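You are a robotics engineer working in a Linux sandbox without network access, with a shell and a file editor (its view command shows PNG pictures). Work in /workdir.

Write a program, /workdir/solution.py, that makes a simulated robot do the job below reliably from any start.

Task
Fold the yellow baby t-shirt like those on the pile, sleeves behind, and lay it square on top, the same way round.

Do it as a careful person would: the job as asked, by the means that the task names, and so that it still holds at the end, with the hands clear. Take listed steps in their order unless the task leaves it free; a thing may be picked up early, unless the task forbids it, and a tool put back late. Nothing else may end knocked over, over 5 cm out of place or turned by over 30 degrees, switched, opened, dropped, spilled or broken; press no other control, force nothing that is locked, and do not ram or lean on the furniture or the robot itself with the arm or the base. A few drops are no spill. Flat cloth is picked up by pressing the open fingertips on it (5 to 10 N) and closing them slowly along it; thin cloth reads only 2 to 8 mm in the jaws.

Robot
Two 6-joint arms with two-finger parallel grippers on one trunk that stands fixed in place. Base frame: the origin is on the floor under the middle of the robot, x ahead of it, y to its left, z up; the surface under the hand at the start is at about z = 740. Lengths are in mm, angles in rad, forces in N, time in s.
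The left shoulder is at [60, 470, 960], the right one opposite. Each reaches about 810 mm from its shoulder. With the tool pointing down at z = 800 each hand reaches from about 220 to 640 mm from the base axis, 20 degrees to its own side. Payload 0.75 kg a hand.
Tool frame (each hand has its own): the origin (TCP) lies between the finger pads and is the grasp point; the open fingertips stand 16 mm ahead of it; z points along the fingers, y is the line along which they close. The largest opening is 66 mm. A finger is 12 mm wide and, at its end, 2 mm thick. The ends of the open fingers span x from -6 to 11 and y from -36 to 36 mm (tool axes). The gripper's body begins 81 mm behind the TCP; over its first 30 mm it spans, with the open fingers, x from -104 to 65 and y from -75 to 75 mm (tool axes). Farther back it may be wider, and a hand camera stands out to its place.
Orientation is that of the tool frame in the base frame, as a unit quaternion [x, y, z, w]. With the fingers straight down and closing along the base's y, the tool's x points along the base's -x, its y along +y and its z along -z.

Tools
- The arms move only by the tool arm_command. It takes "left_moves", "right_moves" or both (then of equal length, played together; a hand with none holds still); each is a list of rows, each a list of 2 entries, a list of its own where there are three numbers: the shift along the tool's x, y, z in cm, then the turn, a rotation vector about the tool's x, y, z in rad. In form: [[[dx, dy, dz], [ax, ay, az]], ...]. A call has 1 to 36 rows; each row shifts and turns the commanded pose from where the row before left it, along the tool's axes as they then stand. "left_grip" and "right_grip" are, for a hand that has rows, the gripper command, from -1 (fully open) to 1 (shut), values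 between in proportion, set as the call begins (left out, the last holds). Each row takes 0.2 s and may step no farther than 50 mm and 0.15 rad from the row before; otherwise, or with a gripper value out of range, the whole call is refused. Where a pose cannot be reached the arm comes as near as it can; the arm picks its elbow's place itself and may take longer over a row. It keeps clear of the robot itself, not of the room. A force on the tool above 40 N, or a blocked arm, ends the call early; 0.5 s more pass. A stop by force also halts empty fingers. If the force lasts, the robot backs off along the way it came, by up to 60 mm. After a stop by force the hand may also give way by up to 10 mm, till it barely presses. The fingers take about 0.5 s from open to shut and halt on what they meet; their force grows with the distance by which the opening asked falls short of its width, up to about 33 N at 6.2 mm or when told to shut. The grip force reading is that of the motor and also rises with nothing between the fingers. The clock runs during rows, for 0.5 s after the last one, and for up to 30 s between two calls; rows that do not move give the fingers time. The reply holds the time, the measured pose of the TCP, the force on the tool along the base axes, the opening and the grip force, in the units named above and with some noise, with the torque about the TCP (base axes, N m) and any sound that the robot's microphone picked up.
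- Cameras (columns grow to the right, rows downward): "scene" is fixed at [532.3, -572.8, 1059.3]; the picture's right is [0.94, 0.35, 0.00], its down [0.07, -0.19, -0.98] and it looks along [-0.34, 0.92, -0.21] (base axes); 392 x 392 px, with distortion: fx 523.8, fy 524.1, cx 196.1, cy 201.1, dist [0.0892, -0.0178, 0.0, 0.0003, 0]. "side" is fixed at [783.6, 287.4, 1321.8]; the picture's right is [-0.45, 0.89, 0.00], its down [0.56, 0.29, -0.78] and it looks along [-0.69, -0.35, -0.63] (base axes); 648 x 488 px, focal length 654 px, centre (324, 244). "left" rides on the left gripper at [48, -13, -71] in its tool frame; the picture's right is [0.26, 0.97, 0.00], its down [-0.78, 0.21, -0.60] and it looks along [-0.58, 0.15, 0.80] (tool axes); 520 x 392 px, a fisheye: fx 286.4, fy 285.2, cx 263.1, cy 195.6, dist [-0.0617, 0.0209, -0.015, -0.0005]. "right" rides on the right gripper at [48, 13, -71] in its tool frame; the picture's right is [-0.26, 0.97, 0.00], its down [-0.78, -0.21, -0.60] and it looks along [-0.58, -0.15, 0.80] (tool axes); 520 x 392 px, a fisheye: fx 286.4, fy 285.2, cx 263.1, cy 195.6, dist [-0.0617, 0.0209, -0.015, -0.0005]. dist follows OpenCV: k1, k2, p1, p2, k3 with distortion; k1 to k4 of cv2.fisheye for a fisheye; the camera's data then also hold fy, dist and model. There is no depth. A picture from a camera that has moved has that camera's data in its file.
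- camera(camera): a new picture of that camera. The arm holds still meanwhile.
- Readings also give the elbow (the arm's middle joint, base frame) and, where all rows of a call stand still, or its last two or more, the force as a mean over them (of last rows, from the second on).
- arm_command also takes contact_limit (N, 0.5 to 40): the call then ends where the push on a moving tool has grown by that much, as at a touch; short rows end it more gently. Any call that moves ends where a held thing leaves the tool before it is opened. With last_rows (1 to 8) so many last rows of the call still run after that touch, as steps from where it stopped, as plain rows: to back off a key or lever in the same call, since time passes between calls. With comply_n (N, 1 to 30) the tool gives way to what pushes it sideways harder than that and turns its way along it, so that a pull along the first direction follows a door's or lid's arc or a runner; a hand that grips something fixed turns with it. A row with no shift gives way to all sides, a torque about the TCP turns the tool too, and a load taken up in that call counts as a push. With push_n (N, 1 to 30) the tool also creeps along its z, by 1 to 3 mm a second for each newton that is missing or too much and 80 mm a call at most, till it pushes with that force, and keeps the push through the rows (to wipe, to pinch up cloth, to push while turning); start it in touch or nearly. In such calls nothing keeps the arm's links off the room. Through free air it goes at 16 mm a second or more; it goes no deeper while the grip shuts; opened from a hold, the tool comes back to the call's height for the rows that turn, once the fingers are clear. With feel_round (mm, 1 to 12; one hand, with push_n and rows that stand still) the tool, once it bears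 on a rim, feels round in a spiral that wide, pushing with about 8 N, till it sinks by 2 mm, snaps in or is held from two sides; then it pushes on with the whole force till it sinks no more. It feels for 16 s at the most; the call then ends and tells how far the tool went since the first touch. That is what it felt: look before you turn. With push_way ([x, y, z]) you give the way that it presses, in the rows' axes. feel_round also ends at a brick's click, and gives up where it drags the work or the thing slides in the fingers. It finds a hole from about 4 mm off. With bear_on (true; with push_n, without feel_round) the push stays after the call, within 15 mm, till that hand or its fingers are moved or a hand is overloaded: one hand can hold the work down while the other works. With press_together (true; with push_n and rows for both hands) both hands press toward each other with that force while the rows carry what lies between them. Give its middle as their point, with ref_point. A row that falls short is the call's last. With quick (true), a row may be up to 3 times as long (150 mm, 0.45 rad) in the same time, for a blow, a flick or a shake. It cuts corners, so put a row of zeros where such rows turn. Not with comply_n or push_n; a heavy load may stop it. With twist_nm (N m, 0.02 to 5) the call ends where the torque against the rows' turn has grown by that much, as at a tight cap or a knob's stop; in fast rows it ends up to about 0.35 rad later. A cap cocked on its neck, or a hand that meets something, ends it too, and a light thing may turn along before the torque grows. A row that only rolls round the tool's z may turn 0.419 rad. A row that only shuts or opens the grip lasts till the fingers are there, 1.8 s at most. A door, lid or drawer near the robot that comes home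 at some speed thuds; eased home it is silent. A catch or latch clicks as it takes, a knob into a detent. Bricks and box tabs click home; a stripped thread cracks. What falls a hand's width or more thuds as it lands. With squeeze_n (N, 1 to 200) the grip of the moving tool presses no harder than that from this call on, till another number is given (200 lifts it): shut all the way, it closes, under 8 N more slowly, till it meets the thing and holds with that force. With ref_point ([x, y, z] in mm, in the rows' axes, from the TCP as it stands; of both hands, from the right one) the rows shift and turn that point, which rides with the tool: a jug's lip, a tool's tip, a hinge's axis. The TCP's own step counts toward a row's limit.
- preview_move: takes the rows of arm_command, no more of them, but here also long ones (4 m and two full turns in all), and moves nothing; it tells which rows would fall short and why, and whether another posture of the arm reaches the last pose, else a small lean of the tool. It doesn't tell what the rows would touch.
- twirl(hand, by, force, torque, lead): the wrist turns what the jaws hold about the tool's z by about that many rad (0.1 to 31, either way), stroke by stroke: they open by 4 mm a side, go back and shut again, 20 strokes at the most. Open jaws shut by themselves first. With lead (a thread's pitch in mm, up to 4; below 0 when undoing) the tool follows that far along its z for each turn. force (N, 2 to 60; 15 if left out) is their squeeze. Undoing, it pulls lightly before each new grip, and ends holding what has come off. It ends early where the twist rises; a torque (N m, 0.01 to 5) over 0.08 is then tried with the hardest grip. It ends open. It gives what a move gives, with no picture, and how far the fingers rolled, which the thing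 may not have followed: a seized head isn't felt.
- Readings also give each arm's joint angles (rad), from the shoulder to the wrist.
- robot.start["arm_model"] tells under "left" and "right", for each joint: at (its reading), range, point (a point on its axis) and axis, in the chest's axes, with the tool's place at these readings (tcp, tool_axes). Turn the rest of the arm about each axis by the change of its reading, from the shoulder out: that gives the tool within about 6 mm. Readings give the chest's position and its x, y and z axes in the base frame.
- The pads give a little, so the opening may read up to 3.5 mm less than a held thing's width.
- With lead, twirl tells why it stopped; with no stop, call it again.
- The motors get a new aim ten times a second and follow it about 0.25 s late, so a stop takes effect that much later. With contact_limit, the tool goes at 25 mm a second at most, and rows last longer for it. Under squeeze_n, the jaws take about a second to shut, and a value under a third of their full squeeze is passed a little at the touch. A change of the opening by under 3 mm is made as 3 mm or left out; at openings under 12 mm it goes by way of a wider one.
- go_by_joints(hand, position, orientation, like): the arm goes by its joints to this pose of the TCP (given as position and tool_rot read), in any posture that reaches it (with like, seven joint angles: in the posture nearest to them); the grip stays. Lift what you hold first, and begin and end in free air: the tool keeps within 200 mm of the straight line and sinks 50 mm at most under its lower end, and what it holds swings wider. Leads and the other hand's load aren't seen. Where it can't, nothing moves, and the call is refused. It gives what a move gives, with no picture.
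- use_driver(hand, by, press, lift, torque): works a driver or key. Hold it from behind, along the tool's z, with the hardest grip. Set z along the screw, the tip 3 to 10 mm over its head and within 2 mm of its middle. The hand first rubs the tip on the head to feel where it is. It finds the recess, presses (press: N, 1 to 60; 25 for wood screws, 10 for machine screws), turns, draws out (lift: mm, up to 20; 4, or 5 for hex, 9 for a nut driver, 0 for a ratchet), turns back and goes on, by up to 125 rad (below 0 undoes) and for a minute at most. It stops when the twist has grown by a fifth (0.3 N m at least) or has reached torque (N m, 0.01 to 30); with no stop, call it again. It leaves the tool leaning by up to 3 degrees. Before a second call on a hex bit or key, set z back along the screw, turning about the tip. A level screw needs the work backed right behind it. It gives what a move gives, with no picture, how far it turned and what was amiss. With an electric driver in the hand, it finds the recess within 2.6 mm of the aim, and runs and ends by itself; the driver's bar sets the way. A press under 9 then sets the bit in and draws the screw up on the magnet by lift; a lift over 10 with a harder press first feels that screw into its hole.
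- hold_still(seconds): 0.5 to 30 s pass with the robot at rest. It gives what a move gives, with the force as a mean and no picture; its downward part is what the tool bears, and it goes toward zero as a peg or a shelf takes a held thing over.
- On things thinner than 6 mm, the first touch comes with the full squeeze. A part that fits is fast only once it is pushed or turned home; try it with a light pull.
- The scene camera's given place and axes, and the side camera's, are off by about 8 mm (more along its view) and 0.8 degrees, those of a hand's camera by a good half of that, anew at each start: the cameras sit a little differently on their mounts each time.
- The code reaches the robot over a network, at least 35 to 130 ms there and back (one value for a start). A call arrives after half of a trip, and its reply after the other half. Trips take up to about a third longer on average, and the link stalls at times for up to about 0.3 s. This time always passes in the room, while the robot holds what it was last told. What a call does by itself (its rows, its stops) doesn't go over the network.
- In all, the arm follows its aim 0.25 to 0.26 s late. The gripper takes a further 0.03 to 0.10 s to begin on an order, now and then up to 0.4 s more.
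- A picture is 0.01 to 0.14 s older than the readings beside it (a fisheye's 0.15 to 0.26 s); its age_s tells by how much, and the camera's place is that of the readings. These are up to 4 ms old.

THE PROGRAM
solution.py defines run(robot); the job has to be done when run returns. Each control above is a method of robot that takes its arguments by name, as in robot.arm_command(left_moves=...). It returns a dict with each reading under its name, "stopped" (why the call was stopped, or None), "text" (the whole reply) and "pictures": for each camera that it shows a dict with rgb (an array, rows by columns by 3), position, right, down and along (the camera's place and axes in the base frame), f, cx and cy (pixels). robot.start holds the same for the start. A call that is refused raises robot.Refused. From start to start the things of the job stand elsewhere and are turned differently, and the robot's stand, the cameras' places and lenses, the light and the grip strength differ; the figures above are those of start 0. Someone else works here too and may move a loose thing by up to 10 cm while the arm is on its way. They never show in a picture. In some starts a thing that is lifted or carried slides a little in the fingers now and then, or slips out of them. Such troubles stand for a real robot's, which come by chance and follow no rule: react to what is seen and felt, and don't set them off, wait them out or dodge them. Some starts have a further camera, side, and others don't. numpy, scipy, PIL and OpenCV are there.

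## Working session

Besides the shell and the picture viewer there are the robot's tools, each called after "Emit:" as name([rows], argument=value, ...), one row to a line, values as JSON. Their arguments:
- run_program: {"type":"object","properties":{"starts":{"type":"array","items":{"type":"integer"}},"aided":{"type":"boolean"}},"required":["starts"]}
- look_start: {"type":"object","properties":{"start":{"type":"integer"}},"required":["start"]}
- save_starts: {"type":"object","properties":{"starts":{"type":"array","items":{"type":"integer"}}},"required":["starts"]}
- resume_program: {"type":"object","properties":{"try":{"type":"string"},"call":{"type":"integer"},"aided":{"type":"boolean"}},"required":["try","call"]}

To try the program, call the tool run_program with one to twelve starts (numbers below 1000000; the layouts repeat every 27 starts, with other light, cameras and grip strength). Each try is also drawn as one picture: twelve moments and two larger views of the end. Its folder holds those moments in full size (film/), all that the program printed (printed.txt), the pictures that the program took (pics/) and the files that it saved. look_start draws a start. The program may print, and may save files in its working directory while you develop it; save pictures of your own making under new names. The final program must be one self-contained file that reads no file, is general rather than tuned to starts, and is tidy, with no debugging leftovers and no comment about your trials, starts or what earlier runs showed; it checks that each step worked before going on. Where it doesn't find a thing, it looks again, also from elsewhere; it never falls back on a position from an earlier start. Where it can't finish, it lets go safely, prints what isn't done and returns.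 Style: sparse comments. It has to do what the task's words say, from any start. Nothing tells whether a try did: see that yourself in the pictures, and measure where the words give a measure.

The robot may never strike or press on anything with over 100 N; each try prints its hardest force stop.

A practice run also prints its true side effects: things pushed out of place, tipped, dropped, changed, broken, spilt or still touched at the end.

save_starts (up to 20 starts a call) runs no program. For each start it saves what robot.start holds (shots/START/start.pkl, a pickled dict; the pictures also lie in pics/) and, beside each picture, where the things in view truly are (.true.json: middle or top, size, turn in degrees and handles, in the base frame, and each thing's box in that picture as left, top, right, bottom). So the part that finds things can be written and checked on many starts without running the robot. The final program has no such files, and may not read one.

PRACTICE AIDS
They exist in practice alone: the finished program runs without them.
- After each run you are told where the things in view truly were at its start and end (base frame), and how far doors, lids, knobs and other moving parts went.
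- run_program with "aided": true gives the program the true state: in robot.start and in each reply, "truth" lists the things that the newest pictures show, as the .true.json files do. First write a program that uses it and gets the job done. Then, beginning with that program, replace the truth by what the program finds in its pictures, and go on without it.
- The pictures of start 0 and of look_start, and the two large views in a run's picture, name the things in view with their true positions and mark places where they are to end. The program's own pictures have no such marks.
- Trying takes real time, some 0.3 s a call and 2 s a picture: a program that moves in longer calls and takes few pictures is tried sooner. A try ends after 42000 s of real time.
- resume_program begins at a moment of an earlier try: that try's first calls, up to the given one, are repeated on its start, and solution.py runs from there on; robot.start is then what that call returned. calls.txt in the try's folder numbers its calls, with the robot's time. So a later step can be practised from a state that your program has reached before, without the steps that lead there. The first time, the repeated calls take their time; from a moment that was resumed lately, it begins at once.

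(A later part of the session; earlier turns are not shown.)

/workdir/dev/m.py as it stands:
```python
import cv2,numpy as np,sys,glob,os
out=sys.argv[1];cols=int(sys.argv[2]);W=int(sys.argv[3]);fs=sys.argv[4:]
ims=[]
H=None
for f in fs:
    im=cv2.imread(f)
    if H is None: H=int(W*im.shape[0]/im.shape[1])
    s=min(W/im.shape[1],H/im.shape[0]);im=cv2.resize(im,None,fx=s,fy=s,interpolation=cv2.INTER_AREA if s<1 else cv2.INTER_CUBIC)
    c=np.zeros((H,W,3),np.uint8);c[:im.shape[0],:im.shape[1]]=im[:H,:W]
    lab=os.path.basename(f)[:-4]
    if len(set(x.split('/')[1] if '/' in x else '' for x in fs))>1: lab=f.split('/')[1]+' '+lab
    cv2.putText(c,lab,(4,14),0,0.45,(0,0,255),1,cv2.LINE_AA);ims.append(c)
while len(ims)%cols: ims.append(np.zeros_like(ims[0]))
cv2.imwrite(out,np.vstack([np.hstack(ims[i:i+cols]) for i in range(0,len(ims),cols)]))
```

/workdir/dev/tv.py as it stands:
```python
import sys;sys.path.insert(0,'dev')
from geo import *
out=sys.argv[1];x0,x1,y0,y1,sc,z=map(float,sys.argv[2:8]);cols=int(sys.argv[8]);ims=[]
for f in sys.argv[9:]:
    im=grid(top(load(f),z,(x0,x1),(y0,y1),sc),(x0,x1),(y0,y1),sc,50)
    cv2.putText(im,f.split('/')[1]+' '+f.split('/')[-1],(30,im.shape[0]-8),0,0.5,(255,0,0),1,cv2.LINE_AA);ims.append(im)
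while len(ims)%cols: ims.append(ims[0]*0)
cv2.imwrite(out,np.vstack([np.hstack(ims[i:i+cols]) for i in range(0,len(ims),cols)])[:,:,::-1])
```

Emit:
run_program(starts=[281,335,470,200,497,551,173,443], aided=true)

```text
start 281: the program ran to its end; ended at 73 s after 60 calls; force stops 0; side effects: none; picture: runs/012_start281/film.png
truly, at the start (base frame, mm): baby t-shirt middle [414.0, 14.0, 742.0], its own corners (two of the hem, then the upper outer ends) [[235.0, 153.0, 742.0], [229.0, -116.0, 744.0], [496.0, -197.0, 743.0], [506.0, 221.0, 743.0]], the middle of its top edge [574.0, 10.0, 742.0], 100% lying open; folded baby t-shirt middle [405.0, -369.0, 770.0], turned -97.0 degrees; folded baby t-shirt middle [401.0, -383.0, 750.0], turned -100.0 degrees
truly, at the end (base frame, mm): baby t-shirt middle [345.0, -50.0, 757.0], its own corners (two of the hem, then the upper outer ends) [[391.0, 29.0, 741.0], [418.0, -140.0, 742.0], [368.0, -101.0, 745.0], [358.0, -23.0, 751.0]], the middle of its top edge [439.0, -34.0, 742.0], 36% lying open; folded baby t-shirt middle [405.0, -369.0, 770.0], turned -97.0 degrees; folded baby t-shirt middle [401.0, -383.0, 750.0], turned -100.0 degrees
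46] e[ 1 -5 -6] 0.9 F[-7  7  8] op 36.0 | r [258   4 745] e[ 8  6 -7] 1.5 F[ 0 -1 10] op 35.7 
grip  t=34.9 | l [546  15 745] e[ 2 -4 -7] 0.6 F[-6  8  7] op 3.0 | r [257   7 744] e[ 7  9 -8] 2.4 F[ 1  4 11] op 5.4 
lift  t=37.8 | l [558 -96 881] e[ 2  3 -1] 0.6 F[-5  6  3] op 3.0 | r [ 273 -117  875] e[ 0  0 -7] 0.4 F[ 2  6 -1] op 2.1 
lay   t=40.5 | l [551  28 751] e[-1 -5  4] 0.7 F[-4  4  2] op 2.9 | r [272  12 746] e[ 4 -3 -1] 0.4 F[-3 -6  2] op 2.1 
grip  t=41.6 | l [550  30 749] e[-1 -4  2] 0.3 F[-5  6  2] op 29.8 | r [273  14 746] e[ 4 -1 -1] 0.4 F[-1 -5  3] op 30.1 
up    t=42.7 | l [547  47 796] e[ -3  -1 -16] 1.2 F[ 5 -6 -4] op 29.9 | r [270  23 795] e[  3  -7 -17] 1.5 F[ 1  0 -3] op 30.1 
go    t=45.1 | l [332 330 978] e[ 2  0 -2] 0.5 F[ 4 -2  1] op 65.9 | r [ 329 -329  972] e[-1  1 -8] 0.8 F[3 1 0] op 65.9 
{'own_corners': [[270.0, -54.0, 749.0], [280.0, -57.0, 742.0], [496.0, -37.0, 741.0], [530.0, -46.0, 747.0]], 'neck': [581.0, -32.0, 743.0], 'top_z': 779.0}
go    t=47.7 | l [554  40 833] e[-2  6 -3] 0.9 F[-8  6  1] op 39.8 | r [ 563 -104  830] e[-1 -3 -6] 1.0 F[-9 -4  1] op 40.0 
go    t=49.1 | l [558  36 759] e[2 2 3] 0.3 F[-2  1  3] op 39.8 | r [ 563 -102  752] e[-2  0 -4] 0.9 F[-8 -4  2] op 40.0 
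fix   t=49.9 | l [556  34 757] e[2 1 1] 0.3 F[0 0 2] op 39.8 | r [ 564 -101  752] e[-2  0 -4] 0.9 F[-9 -4  2] op 40.0 
push  t=52.1 | l [558  33 740] e[  4   0 -16] 0.5 F[-8  7  9] op 40.3 | r [568 -97 749] e[ 2  4 -7] 1.3 F[-8 -4  9] op 39.5 
grip  t=57.7 | l [555  29 739] e[  1  -4 -17] 0.7 F[-5  3  6] op 1.8 | r [568 -95 750] e[ 2  6 -6] 1.6 F[-5 -2  8] op 3.7 
lift  t=61.9 | l [ 429   27 1103] e[-2  1  1] 0.3 F[-6  6 -4] op 1.8 | r [ 436 -111 1101] e[-4 -2 -1] 0.6 F[-6 -3 -3] op 3.5 
lay   t=65.1 | l [303  17 952] e[ 2 -1 -5] 0.9 F[ 4 -5  0] op 1.8 | r [ 313 -120  955] e[ 3 -2 -2] 0.6 F[5 4 1] op 3.5 
lay   t=68.7 | l [413  24 772] e[-3 -1  5] 0.4 F[-5  4  2] op 1.8 | r [ 421 -108  769] e[-4  3  2] 0.6 F[-4 -2  2] op 3.5 
grip  t=69.9 | l [414  23 771] e[-2 -2  4] 0.5 F[-4  4  3] op 32.8 | r [ 422 -108  769] e[-3  3  2] 0.8 F[-4 -2  2] op 33.4 
up    t=71.0 | l [417  47 816] e[-2 -3 -6] 0.8 F[ 5 -4 -2] op 32.8 | r [ 431 -131  815] e[ 0  4 -7] 0.7 F[ 5  2 -2] op 33.4 
go    t=73.2 | l [333 324 980] e[ 3 -6  0] 0.8 F[ 4 -2  1] op 65.8 | r [ 330 -326  976] e[ 0  4 -4] 1.4 F[4 3 0] op 65.9 
{'own_corners': [[391.0, 29.0, 741.0], [418.0, -140.0, 742.0], [368.0, -101.0, 745.0], [358.0, -23.0, 751.0]], 'neck': [439.0, -34.0, 742.0], 'top_z': 796.0}

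start 335: the program ran to its end; ended at 66 s after 60 calls; force stops 0; side effects: none; picture: runs/012_start335/film.png
truly, at the start (base frame, mm): baby t-shirt middle [414.0, 14.0, 742.0], its own corners (two of the hem, then the upper outer ends) [[235.0, 153.0, 742.0], [229.0, -116.0, 744.0], [496.0, -197.0, 743.0], [506.0, 221.0, 743.0]], the middle of its top edge [574.0, 10.0, 742.0], 100% lying open; folded baby t-shirt middle [405.0, -369.0, 770.0], turned -97.0 degrees; folded baby t-shirt middle [401.0, -383.0, 750.0], turned -100.0 degrees
truly, at the end (base frame, mm): baby t-shirt middle [316.0, -37.0, 751.0], its own corners (two of the hem, then the upper outer ends) [[331.0, 73.0, 742.0], [353.0, -116.0, 742.0], [343.0, -141.0, 745.0], [310.0, 70.0, 746.0]], the middle of its top edge [435.0, -39.0, 742.0], 46% lying open; folded baby t-shirt middle [405.0, -369.0, 770.0], turned -97.0 degrees; folded baby t-shirt middle [401.0, -383.0, 750.0], turned -100.0 degrees
.6 F[-6  7  8] op 36.0 | r [257   6 744] e[ 1  7 -8] 1.6 F[ 0 -1  9] op 36.8 
grip  t=31.3 | l [547  16 744] e[ 3  0 -8] 0.6 F[-6  8  6] op 2.8 | r [257   6 744] e[ 1  7 -8] 1.7 F[ 0 -2 10] op 3.2 
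lift  t=34.1 | l [553 -81 881] e[ -2   2 -11] 1.1 F[ 4 -7 -2] op 2.8 | r [268 -98 887] e[-3  2 -5] 0.3 F[ 4  5 -1] op 2.8 
lay   t=37.2 | l [548  39 753] e[-3 -3  6] 0.9 F[ 2 -1  2] op 2.8 | r [267  21 747] e[-1 -4  0] 0.2 F[-2 -8  2] op 2.8 
grip  t=38.3 | l [547  43 748] e[-4  1  1] 0.2 F[-6  6  2] op 29.6 | r [267  23 747] e[ 0 -2  0] 0.4 F[-2 -4  3] op 30.0 
up    t=39.5 | l [543  61 793] e[ -7   3 -19] 1.9 F[ 0  0 -4] op 29.6 | r [264  32 794] e[ -2  -8 -18] 1.5 F[ 0  0 -3] op 30.0 
go    t=42.1 | l [330 330 978] e[ 0  0 -2] 0.8 F[ 3 -3  2] op 65.6 | r [ 326 -330  976] e[-4  0 -4] 0.9 F[4 2 1] op 66.0 
{'own_corners': [[253.0, -18.0, 742.0], [245.0, -97.0, 742.0], [483.0, -37.0, 741.0], [512.0, -46.0, 750.0]], 'neck': [568.0, -27.0, 742.0], 'top_z': 767.0}
go    t=44.8 | l [535  54 837] e[-3  7  1] 0.2 F[-5  6  1] op 39.6 | r [ 540 -107  832] e[-7 -3 -4] 0.9 F[-5 -5  1] op 40.0 
go    t=46.0 | l [539  51 761] e[1 4 5] 0.4 F[-2  3  1] op 39.6 | r [ 543 -105  758] e[-3 -1  2] 0.6 F[1 1 1] op 40.0 
fix   t=46.7 | l [537  49 758] e[1 6 2] 0.2 F[-5  7  1] op 39.6 | r [ 543 -105  753] e[-7 -1 -3] 0.8 F[-5 -5  2] op 40.0 
push  t=48.9 | l [539  45 745] e[  3   1 -11] 0.9 F[-5  6  8] op 39.6 | r [ 548 -102  751] e[-2  2 -5] 0.9 F[-4 -4  8] op 39.6 
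grip  t=49.9 | l [537  39 747] e[ 1 -4 -9] 1.3 F[-3  3  7] op 3.2 | r [546 -98 750] e[-4  6 -6] 1.2 F[-3 -4  8] op 3.2 
lift  t=54.2 | l [ 408   38 1096] e[-10  -2  -6] 0.5 F[-4  5 -4] op 3.2 | r [ 414 -110 1099] e[-13   2  -3] 0.7 F[-4 -3 -3] op 3.2 
lay   t=57.5 | l [286  32 951] e[-2  0 -6] 0.5 F[ 2 -9 -1] op 3.2 | r [ 290 -117  956] e[-7  3 -1] 0.2 F[2 8 1] op 3.2 
lay   t=61.2 | l [396  38 767] e[-7 -1  0] 0.7 F[-3  4  2] op 3.2 | r [ 401 -108  770] e[-11   5   3] 0.8 F[-2 -1  3] op 3.2 
grip  t=62.4 | l [401  41 766] e[-2  2 -1] 0.5 F[-3  2  1] op 33.2 | r [ 404 -112  769] e[-8  1  2] 0.2 F[-3 -4  2] op 32.8 
up    t=63.6 | l [403  64 813] e[-3  0 -9] 0.6 F[ 2 -5 -3] op 33.2 | r [ 412 -136  818] e[-7  2 -4] 0.3 F[ 3  4 -3] op 32.8 
go    t=65.8 | l [327 332 970] e[ -3   2 -10] 0.8 F[-1  0 -3] op 66.0 | r [ 319 -330  973] e[-11   0  -7] 1.0 F[ 0  0 -3] op 66.0 
{'own_corners': [[331.0, 73.0, 742.0], [353.0, -116.0, 742.0], [343.0, -141.0, 745.0], [310.0, 70.0, 746.0]], 'neck': [435.0, -39.0, 742.0], 'top_z': 774.0}

start 470: the program ran to its end; ended at 73 s after 60 calls; force stops 0; side effects: none; picture: runs/012_start470/film.png
truly, at the start (base frame, mm): baby t-shirt middle [414.0, 14.0, 742.0], its own corners (two of the hem, then the upper outer ends) [[235.0, 153.0, 742.0], [229.0, -116.0, 744.0], [496.0, -197.0, 743.0], [506.0, 221.0, 743.0]], the middle of its top edge [574.0, 10.0, 742.0], 100% lying open; folded baby t-shirt middle [405.0, -369.0, 770.0], turned -97.0 degrees; folded baby t-shirt middle [401.0, -383.0, 750.0], turned -100.0 degrees
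truly, at the end (base frame, mm): baby t-shirt middle [341.0, -38.0, 755.0], its own corners (two of the hem, then the upper outer ends) [[384.0, 55.0, 742.0], [388.0, -108.0, 741.0], [367.0, -19.0, 748.0], [354.0, -17.0, 751.0]], the middle of its top edge [441.0, -27.0, 742.0], 36% lying open; folded baby t-shirt middle [405.0, -369.0, 770.0], turned -97.0 degrees; folded baby t-shirt middle [401.0, -383.0, 750.0], turned -100.0 degrees

push  t=30.0 | l [549  12 746] e[ 2  1 -6] 0.5 F[-6  8  8] op 41.0 | r [257   8 745] e[13  7 -7] 1.1 F[2 4 8] op 40.7 
grip  t=35.6 | l [550  12 745] e[ 3  0 -7] 0.8 F[-2  2  6] op 2.2 | r [256   9 744] e[11  8 -8] 1.3 F[ 2  1 10] op 3.6 
lift  t=38.6 | l [556 -98 879] e[ 1  3 -3] 0.9 F[-5  6  3] op 2.2 | r [ 271 -107  882] e[3 5 0] 0.4 F[ 3  6 -1] op 3.2 
lay   t=41.4 | l [552  27 752] e[-2 -4  5] 0.3 F[-5  5  3] op 2.2 | r [272  21 751] e[5 1 4] 0.3 F[-2 -7  2] op 3.2 
grip  t=42.6 | l [551  29 750] e[-3 -2  3] 0.3 F[-6  6  2] op 30.2 | r [272  21 750] e[5 2 3] 0.4 F[-2 -8  2] op 29.5 
up    t=43.8 | l [548  46 796] e[ -6   1 -16] 1.4 F[ 3 -4 -3] op 30.2 | r [271  32 799] e[  5  -3 -13] 1.6 F[ 1  0 -2] op 29.5 
go    t=46.4 | l [330 327 981] e[ 0 -3  1] 0.5 F[ 4 -2  1] op 65.9 | r [ 334 -326  979] e[ 4  4 -1] 0.7 F[ 4  2 -1] op 65.9 
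{'own_corners': [[249.0, -10.0, 742.0], [252.0, -81.0, 741.0], [489.0, -33.0, 741.0], [513.0, -45.0, 749.0]], 'neck': [574.0, -29.0, 742.0], 'top_z': 767.0}
go    t=49.1 | l [541  38 836] e[-3  6  0] 1.0 F[-8  5  1] op 50.0 | r [552 -91 838] e[3 1 2] 1.0 F[-9 -3  0] op 50.0 
go    t=50.3 | l [542  34 757] e[-2  2  1] 0.6 F[-5  3  2] op 50.0 | r [554 -87 764] e[6 5 8] 0.3 F[1 0 1] op 50.0 
fix   t=51.3 | l [544  31 756] e[-1  2  0] 0.4 F[-7  6  2] op 50.0 | r [544 -91 751] e[ 1  5 -5] 0.8 F[9 4 1] op 50.0 
push  t=53.4 | l [546  30 739] e[  0   1 -17] 0.5 F[-11  10  10] op 50.4 | r [548 -88 751] e[ 5  9 -5] 1.1 F[-8 -5 10] op 49.3 
grip  t=55.6 | l [545  27 739] e[  0  -2 -17] 0.6 F[-10   7   8] op 1.8 | r [548 -86 752] e[ 6 11 -4] 1.5 F[1 0 7] op 5.0 
lift  t=60.5 | l [ 422   25 1102] e[-4 -2  0] 0.7 F[-7  6 -5] op 1.8 | r [ 430  -92 1099] e[ 0  4 -3] 0.6 F[-5 -4 -3] op 5.0 
lay   t=63.9 | l [297  23 954] e[ 1  1 -3] 1.1 F[ 4 -6 -1] op 1.8 | r [306 -97 949] e[ 5  5 -8] 0.7 F[4 4 0] op 5.0 
lay   t=67.7 | l [406  27 771] e[-5  0  4] 0.6 F[-4  4  3] op 1.8 | r [414 -92 767] e[-2  5  0] 0.5 F[-4 -2  2] op 5.0 
grip  t=69.0 | l [406  25 771] e[-4 -2  4] 0.6 F[-2  2  2] op 32.8 | r [414 -92 767] e[-1  5  0] 0.4 F[-4 -2  1] op 33.1 
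up    t=70.2 | l [411  49 815] e[-3 -3 -7] 1.0 F[ 5 -4 -4] op 32.8 | r [ 421 -115  813] e[ 0  7 -9] 0.8 F[ 4  3 -4] op 33.1 
go    t=72.4 | l [326 324 982] e[-4 -6  2] 0.9 F[ 4 -2  1] op 65.9 | r [ 330 -319  976] e[ 0 11 -4] 0.9 F[3 2 1] op 65.9 
{'own_corners': [[384.0, 55.0, 742.0], [388.0, -108.0, 741.0], [367.0, -19.0, 748.0], [354.0, -17.0, 751.0]], 'neck': [441.0, -27.0, 742.0], 'top_z': 786.0}

start 200: the program ran to its end; ended at 75 s after 61 calls; force stops 0; side effects: none; picture: runs/012_start200/film.png
truly, at the start (base frame, mm): baby t-shirt middle [414.0, 14.0, 742.0], its own corners (two of the hem, then the upper outer ends) [[235.0, 153.0, 742.0], [229.0, -116.0, 744.0], [496.0, -197.0, 743.0], [506.0, 221.0, 743.0]], the middle of its top edge [574.0, 10.0, 742.0], 100% lying open; folded baby t-shirt middle [405.0, -369.0, 770.0], turned -97.0 degrees; folded baby t-shirt middle [401.0, -383.0, 750.0], turned -100.0 degrees
truly, at the end (base frame, mm): baby t-shirt middle [424.0, -37.0, 752.0], its own corners (two of the hem, then the upper outer ends) [[454.0, 44.0, 747.0], [432.0, -113.0, 741.0], [491.0, -66.0, 743.0], [499.0, -6.0, 741.0]], the middle of its top edge [529.0, -45.0, 742.0], 39% lying open; folded baby t-shirt middle [405.0, -369.0, 770.0], turned -97.0 degrees; folded baby t-shirt middle [401.0, -383.0, 750.0], turned -100.0 degrees
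 10] op 2.4 
lift  t=33.0 | l [557 -82 880] e[  0   1 -12] 1.6 F[ 1 -2 -1] op 2.7 | r [ 271 -100  885] e[ 2  2 -7] 0.5 F[ 3  6 -1] op 2.4 
lay   t=36.0 | l [553  36 755] e[ 0 -5  8] 0.4 F[-1  0  2] op 2.7 | r [271  21 748] e[ 5 -2  1] 0.5 F[-2 -7  3] op 2.4 
grip  t=37.1 | l [553  38 752] e[ 0 -4  5] 0.4 F[ 1 -2  1] op 29.6 | r [270  24 748] e[5 0 1] 0.7 F[-1 -2  1] op 29.2 
up    t=38.3 | l [548  57 796] e[ -4   1 -16] 1.7 F[ 2 -2 -3] op 29.6 | r [267  31 795] e[  3  -7 -17] 1.7 F[ 0  0 -3] op 29.2 
go    t=41.0 | l [332 328 982] e[ 2 -2  2] 0.3 F[ 4 -2  0] op 65.6 | r [ 331 -329  975] e[ 1  1 -5] 0.6 F[ 3  3 -1] op 66.0 
{'own_corners': [[256.0, -17.0, 742.0], [250.0, -98.0, 742.0], [499.0, -19.0, 741.0], [513.0, -43.0, 745.0]], 'neck': [574.0, -25.0, 742.0], 'top_z': 765.0}
go    t=43.5 | l [389  38 838] e[0 4 2] 0.9 F[-4  4  2] op 42.5 | r [ 396 -108  835] e[-1 -2 -1] 0.7 F[-3 -4  1] op 42.8 
go    t=44.7 | l [394  33 763] e[5 0 7] 0.6 F[ 0 -1  2] op 42.5 | r [ 400 -104  760] e[3 2 4] 0.6 F[1 1 2] op 42.8 
fix   t=45.5 | l [389  34 760] e[5 0 4] 0.5 F[ 2 -2  1] op 42.5 | r [ 398 -106  757] e[3 1 1] 0.5 F[3 3 0] op 42.8 
push  t=47.6 | l [389  34 740] e[  5   0 -16] 0.7 F[-3  4  7] op 42.5 | r [ 400 -104  747] e[ 5  4 -9] 1.3 F[-2 -2 10] op 42.8 
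grip  t=53.3 | l [388  33 740] e[  4  -1 -16] 0.5 F[-4  5  7] op 0.0 | r [ 401 -103  747] e[ 6  4 -9] 1.6 F[-1  1  8] op 4.1 
grip  t=54.4 | l [395  35 740] e[10  1 10] 1.0 F[2 2 7] op 51.0 
go    t=55.2 | l [386  36 748] e[ 1  2 -6] 0.7 F[ 5 -4 -4] op 51.0 
go    t=56.0 | l [388  34 750] e[4 0 7] 0.5 F[0 0 1] op 51.0 
push  t=58.1 | l [389  31 740] e[ 5 -3 -3] 1.2 F[-3  5 12] op 51.3 
grip  t=63.7 | l [389  28 740] e[ 4 -6 -3] 1.3 F[-2  2 11] op 3.1 
lift  t=66.6 | l [527  44 914] e[-2  2 -3] 0.9 F[-9  6  0] op 2.7 | r [535 -98 914] e[-2 -1 -3] 0.3 F[-8 -5  0] op 4.1 
lay   t=70.3 | l [348  33 744] e[ 4  2 -8] 0.7 F[ 4 -6 -2] op 3.1 | r [ 357 -109  751] e[ 4  0 -1] 0.4 F[4 3 0] op 4.1 
grip  t=71.4 | l [346  34 743] e[ 2  3 -9] 0.7 F[ 3 -4 -3] op 33.0 | r [ 355 -108  750] e[ 3  1 -2] 0.5 F[ 3  2 -1] op 33.3 
up    t=72.6 | l [332  31 812] e[  3   1 -10] 0.7 F[ 4 -5 -3] op 33.0 | r [ 341 -110  817] e[ 3  0 -5] 0.2 F[ 4  3 -3] op 33.3 
go    t=74.9 | l [327 328 976] e[-3 -2 -4] 0.7 F[ 1 -1 -1] op 66.0 | r [ 326 -330  973] e[-4  0 -7] 1.1 F[ 1  0 -3] op 66.0 
{'own_corners': [[454.0, 44.0, 747.0], [432.0, -113.0, 741.0], [491.0, -66.0, 743.0], [499.0, -6.0, 741.0]], 'neck': [529.0, -45.0, 742.0], 'top_z': 777.0}

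start 497: the program ran to its end; ended at 96 s after 44 calls; force stops 0; side effects: none; picture: runs/012_start497/film.png
truly, at the start (base frame, mm): baby t-shirt middle [414.0, 14.0, 742.0], its own corners (two of the hem, then the upper outer ends) [[235.0, 153.0, 742.0], [229.0, -116.0, 744.0], [496.0, -197.0, 743.0], [506.0, 221.0, 743.0]], the middle of its top edge [574.0, 10.0, 742.0], 100% lying open; folded baby t-shirt middle [405.0, -369.0, 770.0], turned -97.0 degrees; folded baby t-shirt middle [401.0, -383.0, 750.0], turned -100.0 degrees
truly, at the end (base frame, mm): baby t-shirt middle [409.0, 18.0, 743.0], its own corners (two of the hem, then the upper outer ends) [[256.0, 161.0, 744.0], [213.0, -78.0, 742.0], [472.0, -189.0, 742.0], [528.0, 205.0, 742.0]], the middle of its top edge [560.0, -6.0, 742.0], 98% lying open; folded baby t-shirt middle [405.0, -369.0, 770.0], turned -97.0 degrees; folded baby t-shirt middle [401.0, -383.0, 750.0], turned -100.0 degrees; rubber duck middle [750.0, -410.0, 778.0], turned -125.0 degrees; pack of baby wipes middle [730.0, 430.0, 766.0], turned -96.0 degrees
 0 -2 10] op 32.6 
grip  t=55.6 | l [531  58 744] e[ 2 -1 -6] 1.0 F[-4  4  7] op 3.6 | r [268  73 745] e[ 3  7 -5] 1.8 F[ 2  4 10] op 2.6 
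grip  t=56.6 | l [531  58 744] e[ 2 -1 -6] 1.0 F[-3  3  7] op 3.6 | r [268  73 745] e[ 3  7 -5] 1.8 F[ 2  4 10] op 2.6 
grip  t=58.4 | l [530  55 745] e[ 1 -4 -5] 1.2 F[-2  2  6] op 32.4 | r [269  73 745] e[ 3  8 -5] 1.9 F[1 1 3] op 32.2 
go    t=59.6 | l [522  63 812] e[ -7   4 -20] 1.7 F[ 1 -1 -3] op 32.6 | r [263  61 812] e[ -2  -5 -20] 1.6 F[ 0  0 -3] op 32.4 
go    t=61.5 | l [397 197 845] e[-3 -3 -5] 0.5 F[ 5 -5 -2] op 32.6 | r [ 398 -198  843] e[-2  2 -7] 1.0 F[ 4  3 -1] op 32.4 
go    t=63.3 | l [262  -1 831] e[-2  4 -1] 0.9 F[-2  6  0] op 32.6 | r [525 -17 828] e[-2 -5 -4] 0.9 F[-6 -7  1] op 32.4 
go    t=64.6 | l [264  -8 754] e[ 0 -3  4] 0.8 F[ 0 -2  2] op 32.6 | r [526 -14 749] e[-1 -2 -1] 0.6 F[-6 -7  4] op 32.4 
push  t=67.2 | l [265  -9 742] e[ 1 -4 -8] 1.3 F[0 0 9] op 32.6 | r [530  -9 748] e[ 3  3 -2] 0.9 F[-6 -6  8] op 32.4 
grip  t=73.7 | l [265  -9 741] e[ 2 -4 -9] 1.4 F[0 2 9] op 4.0 | r [530  -6 749] e[ 3  6 -1] 1.2 F[-5 -5  8] op 4.8 
grip  t=76.0 | l [263 -12 742] e[ 0 -6 -8] 1.8 F[ 1 -2 10] op 32.8 | r [531  -5 749] e[ 4  7 -1] 1.8 F[5 5 0] op 32.8 
go    t=77.1 | l [259   1 817] e[ -5   6 -15] 1.7 F[ 0 -1 -2] op 33.0 | r [524 -11 815] e[ -3   1 -17] 1.1 F[ 6  9 -2] op 32.8 
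go    t=79.1 | l [394 199 844] e[-6 -1 -6] 0.4 F[ 4 -4 -2] op 33.0 | r [ 398 -196  843] e[-2  4 -7] 0.6 F[ 4  3 -2] op 32.8 
go    t=81.2 | l [524  39 831] e[-5  5 -1] 0.6 F[-6  6  1] op 33.0 | r [264  39 830] e[ 0 -2 -2] 0.5 F[-3 -8  1] op 32.8 
go    t=82.3 | l [527  36 754] e[-1  1  4] 0.3 F[2 0 2] op 33.0 | r [265  45 752] e[1 4 2] 0.5 F[0 1 1] op 32.8 
push  t=84.9 | l [530  33 745] e[ 1 -1 -5] 0.7 F[-6  7  8] op 33.0 | r [266  46 744] e[ 2  5 -6] 1.2 F[1 0 9] op 32.6 
grip  t=91.5 | l [532  32 744] e[ 3 -2 -6] 1.0 F[-4  5  8] op 4.0 | r [266  46 744] e[ 2  5 -6] 1.2 F[ 0 -1  7] op 2.0 
grip  t=93.2 | l [531  28 745] e[ 2 -6 -5] 1.5 F[-2  2  7] op 32.8 | r [267  47 745] e[ 2  6 -5] 1.6 F[2 1 4] op 32.8 
go    t=94.4 | l [522  36 810] e[ -7   2 -22] 1.9 F[-1  0 -3] op 32.8 | r [263  33 816] e[ -2  -8 -16] 1.7 F[ 0  0 -2] op 33.2 
go    t=96.4 | l [398 197 843] e[-2 -3 -7] 0.8 F[ 4 -4 -2] op 32.8 | r [ 396 -199  844] e[-4  1 -6] 0.8 F[ 5  4 -1] op 33.2 
(0, 6, 'fast', -1, 3.6, 4.2)
(0, 6, 'fast', 1, 4.0, 3.8)
(0, 6, 'slow', -1, 2.8, 4.8)
(0, 6, 'slow', 1, 3.6, 2.6)
(0, 6, 'push', -1, 4.8, 4.0)
(0, 6, 'push', 1, 4.0, 2.0)

start 551: the program ran to its end; ended at 103 s after 50 calls; force stops 0; side effects: none; picture: runs/012_start551/film.png
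truly, at the start (base frame, mm): baby t-shirt middle [414.0, 14.0, 742.0], its own corners (two of the hem, then the upper outer ends) [[235.0, 153.0, 742.0], [229.0, -116.0, 744.0], [496.0, -197.0, 743.0], [506.0, 221.0, 743.0]], the middle of its top edge [574.0, 10.0, 742.0], 100% lying open; folded baby t-shirt middle [405.0, -369.0, 770.0], turned -97.0 degrees; folded baby t-shirt middle [401.0, -383.0, 750.0], turned -100.0 degrees; pack of baby wipes middle [730.0, 430.0, 766.0], turned -96.0 degrees
truly, at the end (base frame, mm): baby t-shirt middle [400.0, 11.0, 743.0], its own corners (two of the hem, then the upper outer ends) [[248.0, 148.0, 742.0], [202.0, -71.0, 746.0], [456.0, -198.0, 742.0], [524.0, 194.0, 743.0]], the middle of its top edge [551.0, -10.0, 746.0], 96% lying open; folded baby t-shirt middle [405.0, -369.0, 770.0], turned -97.0 degrees; folded baby t-shirt middle [401.0, -383.0, 750.0], turned -100.0 degrees; rubber duck middle [750.0, -410.0, 778.0], turned -125.0 degrees; pack of baby wipes middle [730.0, 430.0, 766.0], turned -96.0 degrees
.2 
go    t=65.7 | l [266  -5 753] e[2 1 3] 0.6 F[ 1 -1  2] op 43.2 | r [527 -14 749] e[ 0 -2 -1] 0.7 F[-6 -8  3] op 43.2 
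push  t=68.3 | l [267  -6 742] e[ 3  0 -8] 1.1 F[-2  2  9] op 43.2 | r [531  -9 749] e[ 4  3 -1] 0.6 F[-6 -7  8] op 43.2 
grip  t=70.0 | l [267  -5 742] e[ 4  0 -8] 1.2 F[0 0 7] op 30.6 | r [532  -8 748] e[ 4  4 -2] 1.1 F[-6 -6  6] op 30.3 
grip  t=70.9 | l [267  -5 742] e[ 4  0 -8] 1.2 F[1 0 6] op 20.7 | r [532  -8 748] e[ 4  4 -2] 1.1 F[-2 -1  7] op 20.4 
grip  t=72.1 | l [267  -5 741] e[ 4  0 -9] 1.2 F[0 0 6] op 10.8 | r [532  -6 748] e[ 4  6 -2] 1.5 F[-1  1  6] op 10.5 
grip  t=77.6 | l [267  -5 741] e[ 4  0 -9] 1.2 F[ 1 -1  6] op 4.5 | r [532  -6 748] e[ 4  6 -2] 1.4 F[-2  0  6] op 3.9 
grip  t=79.0 | l [265  -7 742] e[ 2 -1 -8] 1.4 F[ 0 -1  9] op 42.9 | r [531  -6 749] e[ 4  6 -1] 1.3 F[-4 -2  2] op 42.9 
go    t=80.2 | l [260   5 818] e[ -3  11 -14] 2.0 F[ 0  0 -3] op 43.5 | r [527 -12 817] e[ -1   0 -15] 1.1 F[ 7  8 -2] op 42.9 
go    t=81.9 | l [397 203 847] e[-3  3 -3] 1.0 F[ 3 -4 -2] op 43.5 | r [ 402 -198  846] e[ 2  2 -4] 0.9 F[ 3  5 -2] op 42.9 
go    t=83.8 | l [525  43 832] e[-3  8  0] 0.9 F[-6  7  0] op 43.5 | r [267  36 831] e[ 2 -4 -1] 0.4 F[-4 -8  0] op 42.9 
go    t=85.0 | l [529  39 756] e[1 4 6] 0.3 F[ 1 -1  1] op 43.5 | r [268  43 755] e[3 3 5] 0.7 F[0 0 2] op 42.9 
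push  t=87.5 | l [531  36 745] e[ 3  1 -5] 0.4 F[-5  7  8] op 42.6 | r [270  45 745] e[ 5  4 -5] 1.5 F[-1 -1  7] op 42.6 
grip  t=89.0 | l [533  34 744] e[ 4  0 -6] 1.2 F[-1  2  6] op 32.7 | r [269  46 745] e[ 5  5 -5] 1.6 F[0 1 7] op 31.8 
grip  t=90.6 | l [533  35 744] e[ 4  1 -6] 0.8 F[-1  2  6] op 19.8 | r [269  46 744] e[ 4  5 -6] 1.6 F[ 0  2 11] op 19.2 
grip  t=92.1 | l [533  35 744] e[ 4  1 -6] 1.0 F[-2  3  6] op 9.3 | r [269  46 744] e[ 4  5 -6] 1.6 F[ 0 -2  9] op 9.6 
grip  t=97.6 | l [533  34 744] e[ 4  0 -6] 0.9 F[0 0 5] op 2.7 | r [269  46 744] e[ 4  6 -6] 1.8 F[ 2  4 11] op 3.3 
grip  t=99.4 | l [532  30 745] e[ 4 -4 -5] 1.4 F[ 2 -2  6] op 42.6 | r [269  46 745] e[ 5  6 -5] 1.8 F[-1 -3  4] op 42.3 
go    t=100.6 | l [523  39 812] e[ -6   5 -20] 2.2 F[ 1 -1 -2] op 42.6 | r [265  34 815] e[  1  -7 -17] 1.7 F[-1 -1 -2] op 42.3 
go    t=102.5 | l [401 200 847] e[ 1  0 -3] 1.1 F[ 4 -5 -1] op 42.6 | r [ 399 -200  845] e[-1  0 -5] 0.7 F[ 3  4 -2] op 42.3 
(-0.3, 6, 'fast', -1, 4.2, 4.5)
(-0.3, 6, 'fast', 1, 2.7, 4.5)
(-0.3, 6, 'slow', -1, 3.6, 5.1)
(-0.3, 6, 'slow', 1, 3.0, 4.2)
(-0.3, 6, 'steps', -1, 3.9, 4.5)
(-0.3, 6, 'steps', 1, 2.7, 3.3)

start 173: the program ran to its end; ended at 100 s after 50 calls; force stops 0; side effects: none; picture: runs/012_start173/film.png
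truly, at the start (base frame, mm): baby t-shirt middle [414.0, 14.0, 742.0], its own corners (two of the hem, then the upper outer ends) [[235.0, 153.0, 742.0], [229.0, -116.0, 744.0], [496.0, -197.0, 743.0], [506.0, 221.0, 743.0]], the middle of its top edge [574.0, 10.0, 742.0], 100% lying open; folded baby t-shirt middle [405.0, -369.0, 770.0], turned -97.0 degrees; folded baby t-shirt middle [401.0, -383.0, 750.0], turned -100.0 degrees
truly, at the end (base frame, mm): baby t-shirt middle [411.0, 23.0, 743.0], its own corners (two of the hem, then the upper outer ends) [[265.0, 164.0, 742.0], [213.0, -66.0, 746.0], [461.0, -184.0, 741.0], [539.0, 202.0, 743.0]], the middle of its top edge [561.0, -7.0, 742.0], 95% lying open; folded baby t-shirt middle [405.0, -369.0, 770.0], turned -97.0 degrees; folded baby t-shirt middle [401.0, -383.0, 750.0], turned -100.0 degrees; rubber duck middle [750.0, -410.0, 778.0], turned -125.0 degrees; pack of baby wipes middle [730.0, 430.0, 766.0], turned -96.0 degrees
=66.1 | l [263  -5 749] e[ 0  0 -1] 0.4 F[0 0 2] op 33.0 | r [528 -12 748] e[ 1  0 -2] 0.2 F[-6 -7  6] op 32.5 
push  t=68.6 | l [265  -8 742] e[ 1 -3 -8] 1.3 F[-1  1 12] op 33.0 | r [534  -6 748] e[ 7  6 -2] 1.4 F[-6 -6 11] op 32.5 
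grip  t=70.1 | l [265  -9 742] e[ 2 -3 -8] 1.7 F[ 0 -1 11] op 24.7 | r [535  -2 748] e[ 8 10 -2] 2.1 F[ 3  3 11] op 22.1 
grip  t=71.6 | l [265  -8 742] e[ 2 -3 -8] 1.6 F[ 0  1 10] op 14.8 | r [534  -3 748] e[ 7  9 -2] 1.7 F[-4 -4  9] op 16.4 
grip  t=73.0 | l [265  -8 741] e[ 2 -3 -9] 1.7 F[ 0 -1  9] op 8.6 | r [534  -3 748] e[ 7  9 -2] 1.8 F[-1 -1 10] op 7.3 
grip  t=74.0 | l [265  -8 741] e[ 2 -3 -9] 1.5 F[0 0 9] op 3.1 | r [534  -3 748] e[ 7  9 -2] 1.7 F[-2 -1 10] op 3.4 
grip  t=80.4 | l [263 -10 742] e[ 0 -5 -8] 1.8 F[ 0 -1 11] op 32.5 | r [534  -3 749] e[ 7  9 -1] 1.7 F[-1 -1  0] op 33.3 
go    t=81.6 | l [258   3 816] e[ -5   8 -16] 1.8 F[-1  1 -3] op 33.0 | r [526 -12 807] e[ -1   0 -25] 1.4 F[ 5  6 -2] op 33.3 
go    t=83.3 | l [395 202 844] e[-5  2 -6] 0.6 F[ 6 -4 -2] op 33.0 | r [ 402 -196  837] e[  2   4 -13] 0.8 F[ 4  3 -1] op 33.3 
go    t=85.3 | l [524  42 829] e[-5  8 -3] 0.8 F[-6  6  0] op 33.0 | r [267  40 822] e[  2  -1 -10] 0.6 F[-3 -8  0] op 33.3 
go    t=86.5 | l [526  38 752] e[-2  4  2] 0.3 F[ 2 -1  3] op 33.0 | r [268  44 746] e[ 4  4 -4] 0.7 F[0 1 2] op 33.3 
push  t=89.0 | l [533  33 745] e[ 4 -1 -5] 1.4 F[-5  5 11] op 33.0 | r [270  49 745] e[ 5  9 -5] 1.8 F[ 1  0 12] op 33.0 
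grip  t=90.5 | l [533  31 744] e[ 5 -3 -6] 1.7 F[-4  4  9] op 24.2 | r [270  50 745] e[ 5  9 -5] 2.2 F[ 0 -1 11] op 23.1 
grip  t=92.2 | l [533  32 744] e[ 5 -3 -6] 1.7 F[-1  2  8] op 14.6 | r [270  50 745] e[ 5 10 -5] 2.2 F[ 0 -2 14] op 16.6 
grip  t=93.7 | l [532  31 744] e[ 3 -3 -6] 1.7 F[-1  2 10] op 3.6 | r [270  50 745] e[ 5 10 -5] 2.1 F[ 0 -3 13] op 7.8 
grip  t=94.6 | l [531  30 744] e[ 3 -4 -6] 1.7 F[-2  0  8] op 2.6 | r [270  50 745] e[ 5 10 -5] 2.2 F[ 2  3 14] op 2.3 
grip  t=96.4 | l [530  27 745] e[ 2 -7 -5] 2.1 F[0 2 9] op 32.2 | r [270  50 745] e[ 5  9 -5] 2.0 F[ 0 -2  2] op 33.3 
go    t=97.6 | l [520  39 806] e[ -8   4 -26] 1.9 F[ 0  0 -3] op 32.5 | r [264  35 809] e[  0  -5 -23] 1.6 F[ 0  1 -3] op 33.3 
go    t=99.5 | l [398 199 839] e[ -2  -1 -11] 0.7 F[ 3 -5 -1] op 32.5 | r [ 397 -197  838] e[ -3   3 -12] 0.6 F[ 4  4 -2] op 33.3 
(0, 10, 'fast', -1, 2.6, 4.4)
(0, 10, 'fast', 1, 2.6, 3.4)
(0, 10, 'slow', -1, 3.1, 4.9)
(0, 10, 'slow', 1, 2.9, 3.6)
(0, 10, 'steps', -1, 3.4, 3.1)
(0, 10, 'steps', 1, 2.6, 2.3)

start 443: the program ran to its end; ended at 94 s after 50 calls; force stops 0; side effects: none; picture: runs/012_start443/film.png
truly, at the start (base frame, mm): baby t-shirt middle [414.0, 14.0, 742.0], its own corners (two of the hem, then the upper outer ends) [[235.0, 153.0, 742.0], [229.0, -116.0, 744.0], [496.0, -197.0, 743.0], [506.0, 221.0, 743.0]], the middle of its top edge [574.0, 10.0, 742.0], 100% lying open; folded baby t-shirt middle [405.0, -369.0, 770.0], turned -97.0 degrees; folded baby t-shirt middle [401.0, -383.0, 750.0], turned -100.0 degrees
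truly, at the end (base frame, mm): baby t-shirt middle [402.0, 12.0, 743.0], its own corners (two of the hem, then the upper outer ends) [[235.0, 141.0, 742.0], [212.0, -88.0, 747.0], [474.0, -192.0, 741.0], [509.0, 204.0, 743.0]], the middle of its top edge [555.0, -1.0, 749.0], 97% lying open; folded baby t-shirt middle [405.0, -369.0, 770.0], turned -97.0 degrees; folded baby t-shirt middle [401.0, -383.0, 750.0], turned -100.0 degrees; rubber duck middle [750.0, -410.0, 778.0], turned -125.0 degrees; pack of baby wipes middle [730.0, 430.0, 766.0], turned -96.0 degrees
 1.0 F[-7 -7  0] op 33.7 
go    t=63.7 | l [264  -5 759] e[1 0 9] 0.5 F[ 1 -2  2] op 33.0 | r [523 -12 750] e[-4 -1  0] 0.4 F[-3 -4  2] op 33.7 
push  t=66.3 | l [264  -5 742] e[ 1  0 -8] 1.0 F[-1  2 10] op 33.0 | r [526  -9 749] e[-1  2 -1] 0.5 F[-6 -6  6] op 33.3 
grip  t=67.2 | l [264  -5 742] e[ 1  0 -8] 1.1 F[1 1 8] op 23.1 | r [526  -9 749] e[-1  3 -1] 0.8 F[-5 -5  5] op 23.4 
grip  t=68.2 | l [265  -5 741] e[ 1  0 -9] 1.4 F[ 2 -2 10] op 16.2 | r [527  -9 749] e[-1  3 -1] 0.7 F[ 0 -2  4] op 16.5 
grip  t=69.2 | l [265  -5 741] e[ 1  0 -9] 1.3 F[ 1 -1  6] op 7.3 | r [526  -8 748] e[-1  4 -2] 0.7 F[-4 -5  5] op 7.6 
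grip  t=70.1 | l [265  -5 741] e[ 1  0 -9] 1.3 F[ 2 -2  6] op 3.0 | r [527  -8 749] e[-1  4 -1] 0.8 F[-2 -1  4] op 3.3 
grip  t=75.7 | l [263  -7 742] e[-1 -2 -8] 1.5 F[ 0 -1 11] op 32.7 | r [527  -8 749] e[ 0  4 -1] 0.8 F[1 2 2] op 33.3 
go    t=77.0 | l [258   5 819] e[ -6  11 -13] 2.0 F[ 0  0 -3] op 33.0 | r [524 -13 819] e[ -4  -1 -13] 1.4 F[ 6  7 -2] op 33.3 
go    t=78.8 | l [393 203 847] e[-7  3 -3] 0.4 F[ 4 -4 -1] op 33.0 | r [ 397 -198  847] e[-3  2 -3] 0.9 F[ 3  4 -1] op 33.3 
go    t=81.0 | l [522  43 831] e[-7  8 -1] 0.9 F[-7  6  0] op 33.0 | r [265  39 835] e[ 0 -2  3] 0.6 F[-3 -7  0] op 33.3 
go    t=82.2 | l [525  39 754] e[-3  4  4] 0.5 F[0 0 1] op 33.0 | r [265  44 758] e[0 3 8] 0.6 F[1 2 2] op 33.3 
push  t=84.7 | l [527  37 744] e[-1  3 -6] 0.6 F[-5  6  5] op 33.0 | r [266  45 745] e[ 1  4 -5] 1.3 F[1 1 6] op 33.3 
grip  t=85.7 | l [527  37 744] e[-1  3 -6] 0.6 F[-3  5  5] op 23.1 | r [265  45 745] e[ 1  4 -5] 1.3 F[0 1 7] op 23.4 
grip  t=87.2 | l [527  36 744] e[-2  2 -6] 0.7 F[-2  1  4] op 16.2 | r [265  45 745] e[ 1  4 -5] 1.3 F[1 0 7] op 16.5 
grip  t=88.1 | l [526  37 744] e[-2  3 -6] 0.3 F[-6  6  4] op 6.6 | r [265  45 745] e[ 1  4 -5] 1.2 F[1 0 6] op 7.6 
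grip  t=89.1 | l [527  36 744] e[-2  2 -6] 0.6 F[-1  2  4] op 2.6 | r [265  45 745] e[ 1  4 -5] 1.2 F[1 1 6] op 2.0 
grip  t=90.5 | l [526  33 745] e[-3 -1 -5] 1.1 F[0 1 5] op 32.7 | r [266  45 745] e[ 1  4 -5] 1.4 F[1 3 4] op 32.7 
go    t=91.7 | l [518  40 815] e[-10   6 -17] 1.9 F[ 0  0 -3] op 32.7 | r [262  33 818] e[ -3  -8 -14] 1.5 F[ 1  0 -3] op 33.0 
go    t=93.7 | l [395 201 849] e[-5  1 -1] 0.8 F[ 4 -4 -2] op 32.7 | r [ 395 -201  846] e[-5 -1 -4] 0.9 F[ 4  4 -2] op 33.0 
(0, 3.5, 'fast', -1, 3.6, 3.6)
(0, 3.5, 'fast', 1, 2.6, 5.0)
(0, 3.5, 'slow', -1, 2.6, 3.3)
(0, 3.5, 'slow', 1, 3.0, 2.6)
(0, 3.5, 'steps', -1, 3.3, 3.0)
(0, 3.5, 'steps', 1, 2.6, 2.0)
```

```bash
cd /workdir; python3 dev/m.py /tmp/a.png 5 400 $(for s in 281 335 470; do ls runs/012_start$s/pics/*_side.png | tail -n 5; done) $(ls runs/012_start200/pics/*_side.png | tail -n 4)
```

```text
(no output)
```

View /tmp/a.png

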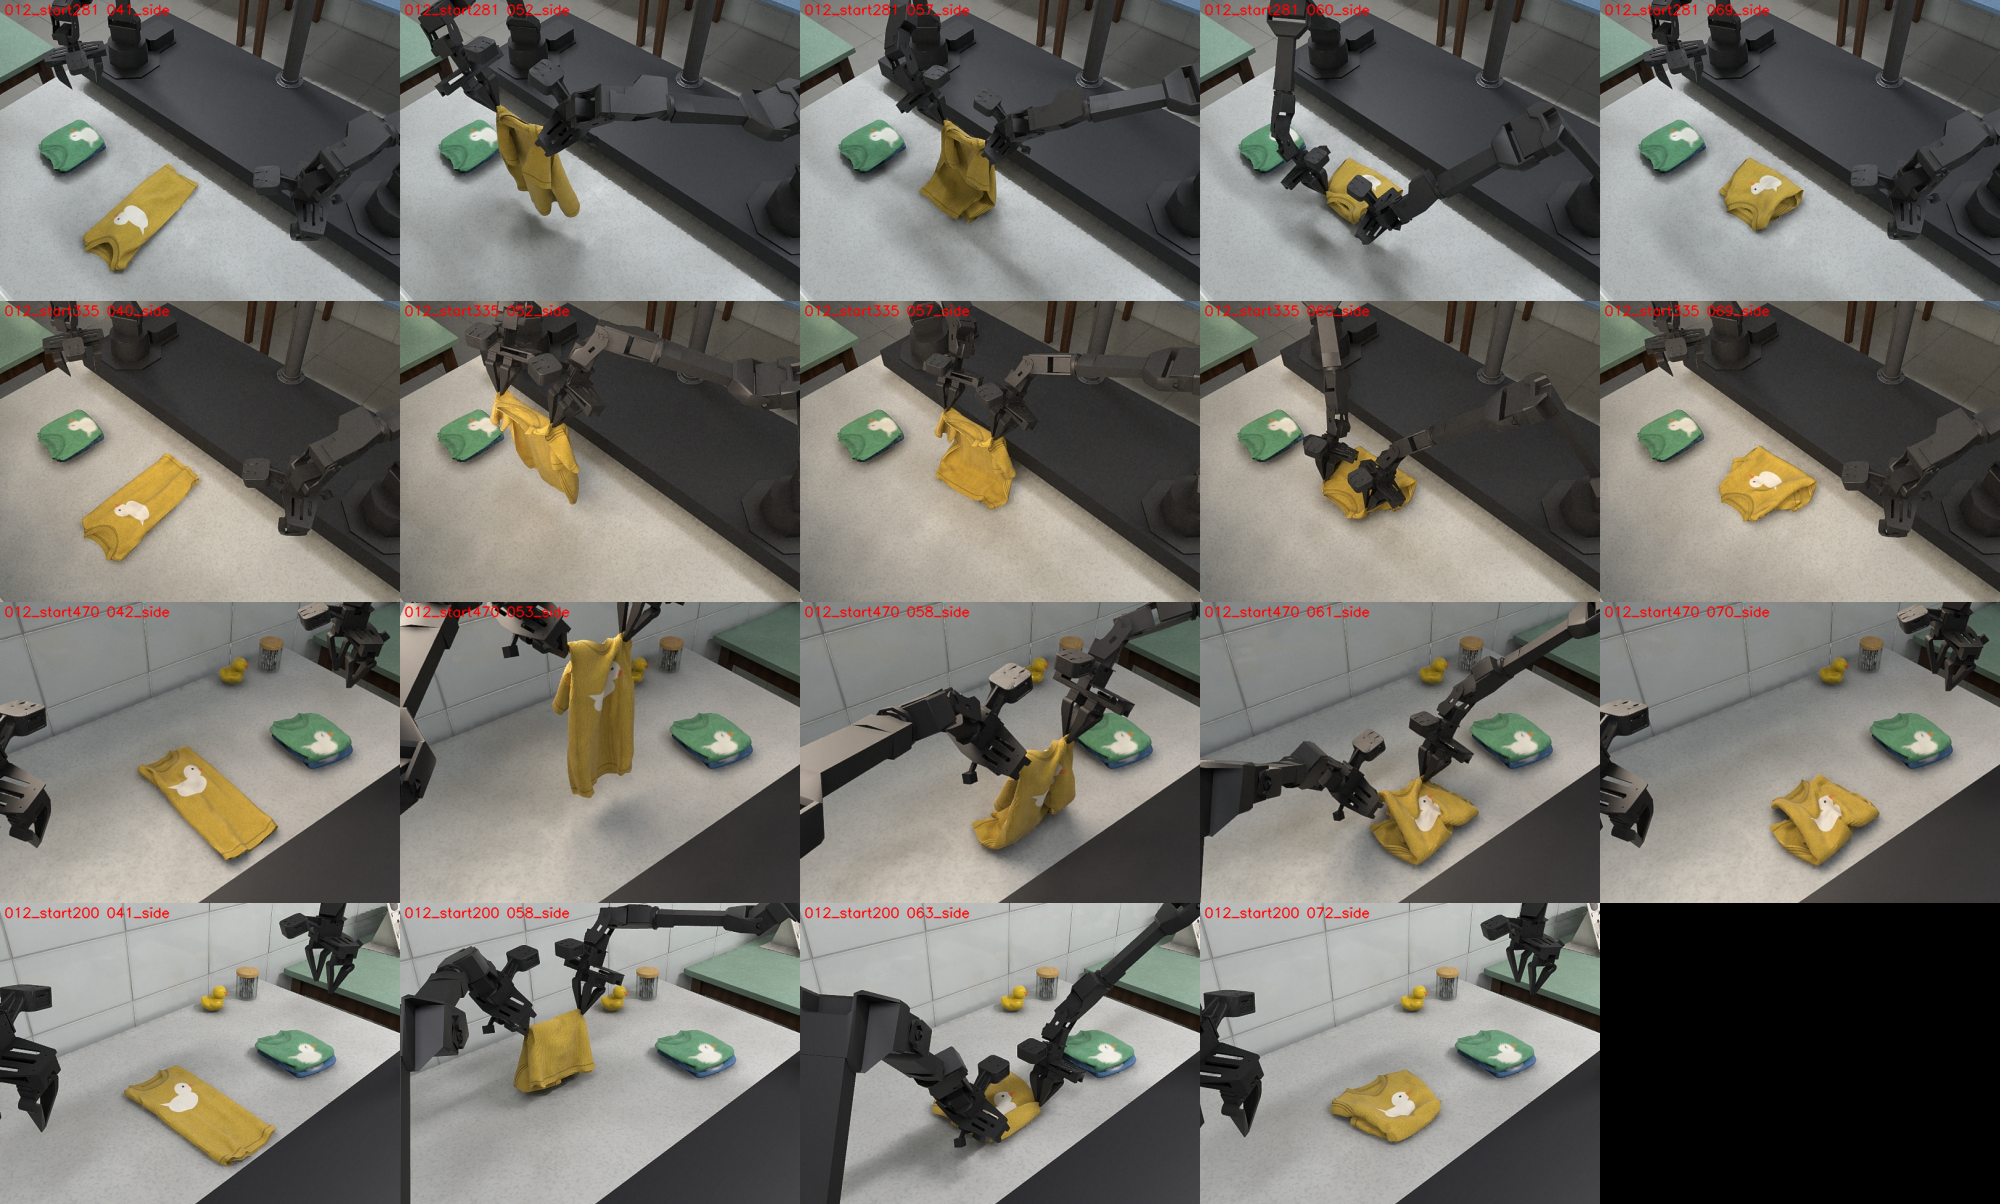

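```bash
cd /workdir; python3 dev/tv.py /tmp/a.png 200 620 -200 160 0.9 750 4 $(for s in 281 335 470 200; do ls runs/012_start$s/pics/*_side.png | sed -n 3p; done) $(for s in 281 335 470 200; do ls runs/012_start$s/pics/*_side.png | tail -n 1; done); python3 dev/m.py /tmp/b.png 4 400 runs/012_start281/pics/{049_left,050_right,054_left,055_right}.png runs/012_start470/pics/{050_left,051_right,055_left,056_right}.png runs/012_start200/pics/{055_left,056_right,060_left,061_right}.png
```

```text
[ WARN:0@0.047] global loadsave.cpp:275 findDecoder imread_('runs/012_start470/pics/050_left.png'): can't open/read file: check file path/integrity
Traceback (most recent call last):
  File "/workdir/dev/m.py", line 8, in <module>
    s=min(W/im.shape[1],H/im.shape[0]);im=cv2.resize(im,None,fx=s,fy=s,interpolation=cv2.INTER_AREA if s<1 else cv2.INTER_CUBIC)
            ^^^^^^^^
AttributeError: 'NoneType' object has no attribute 'shape'
```

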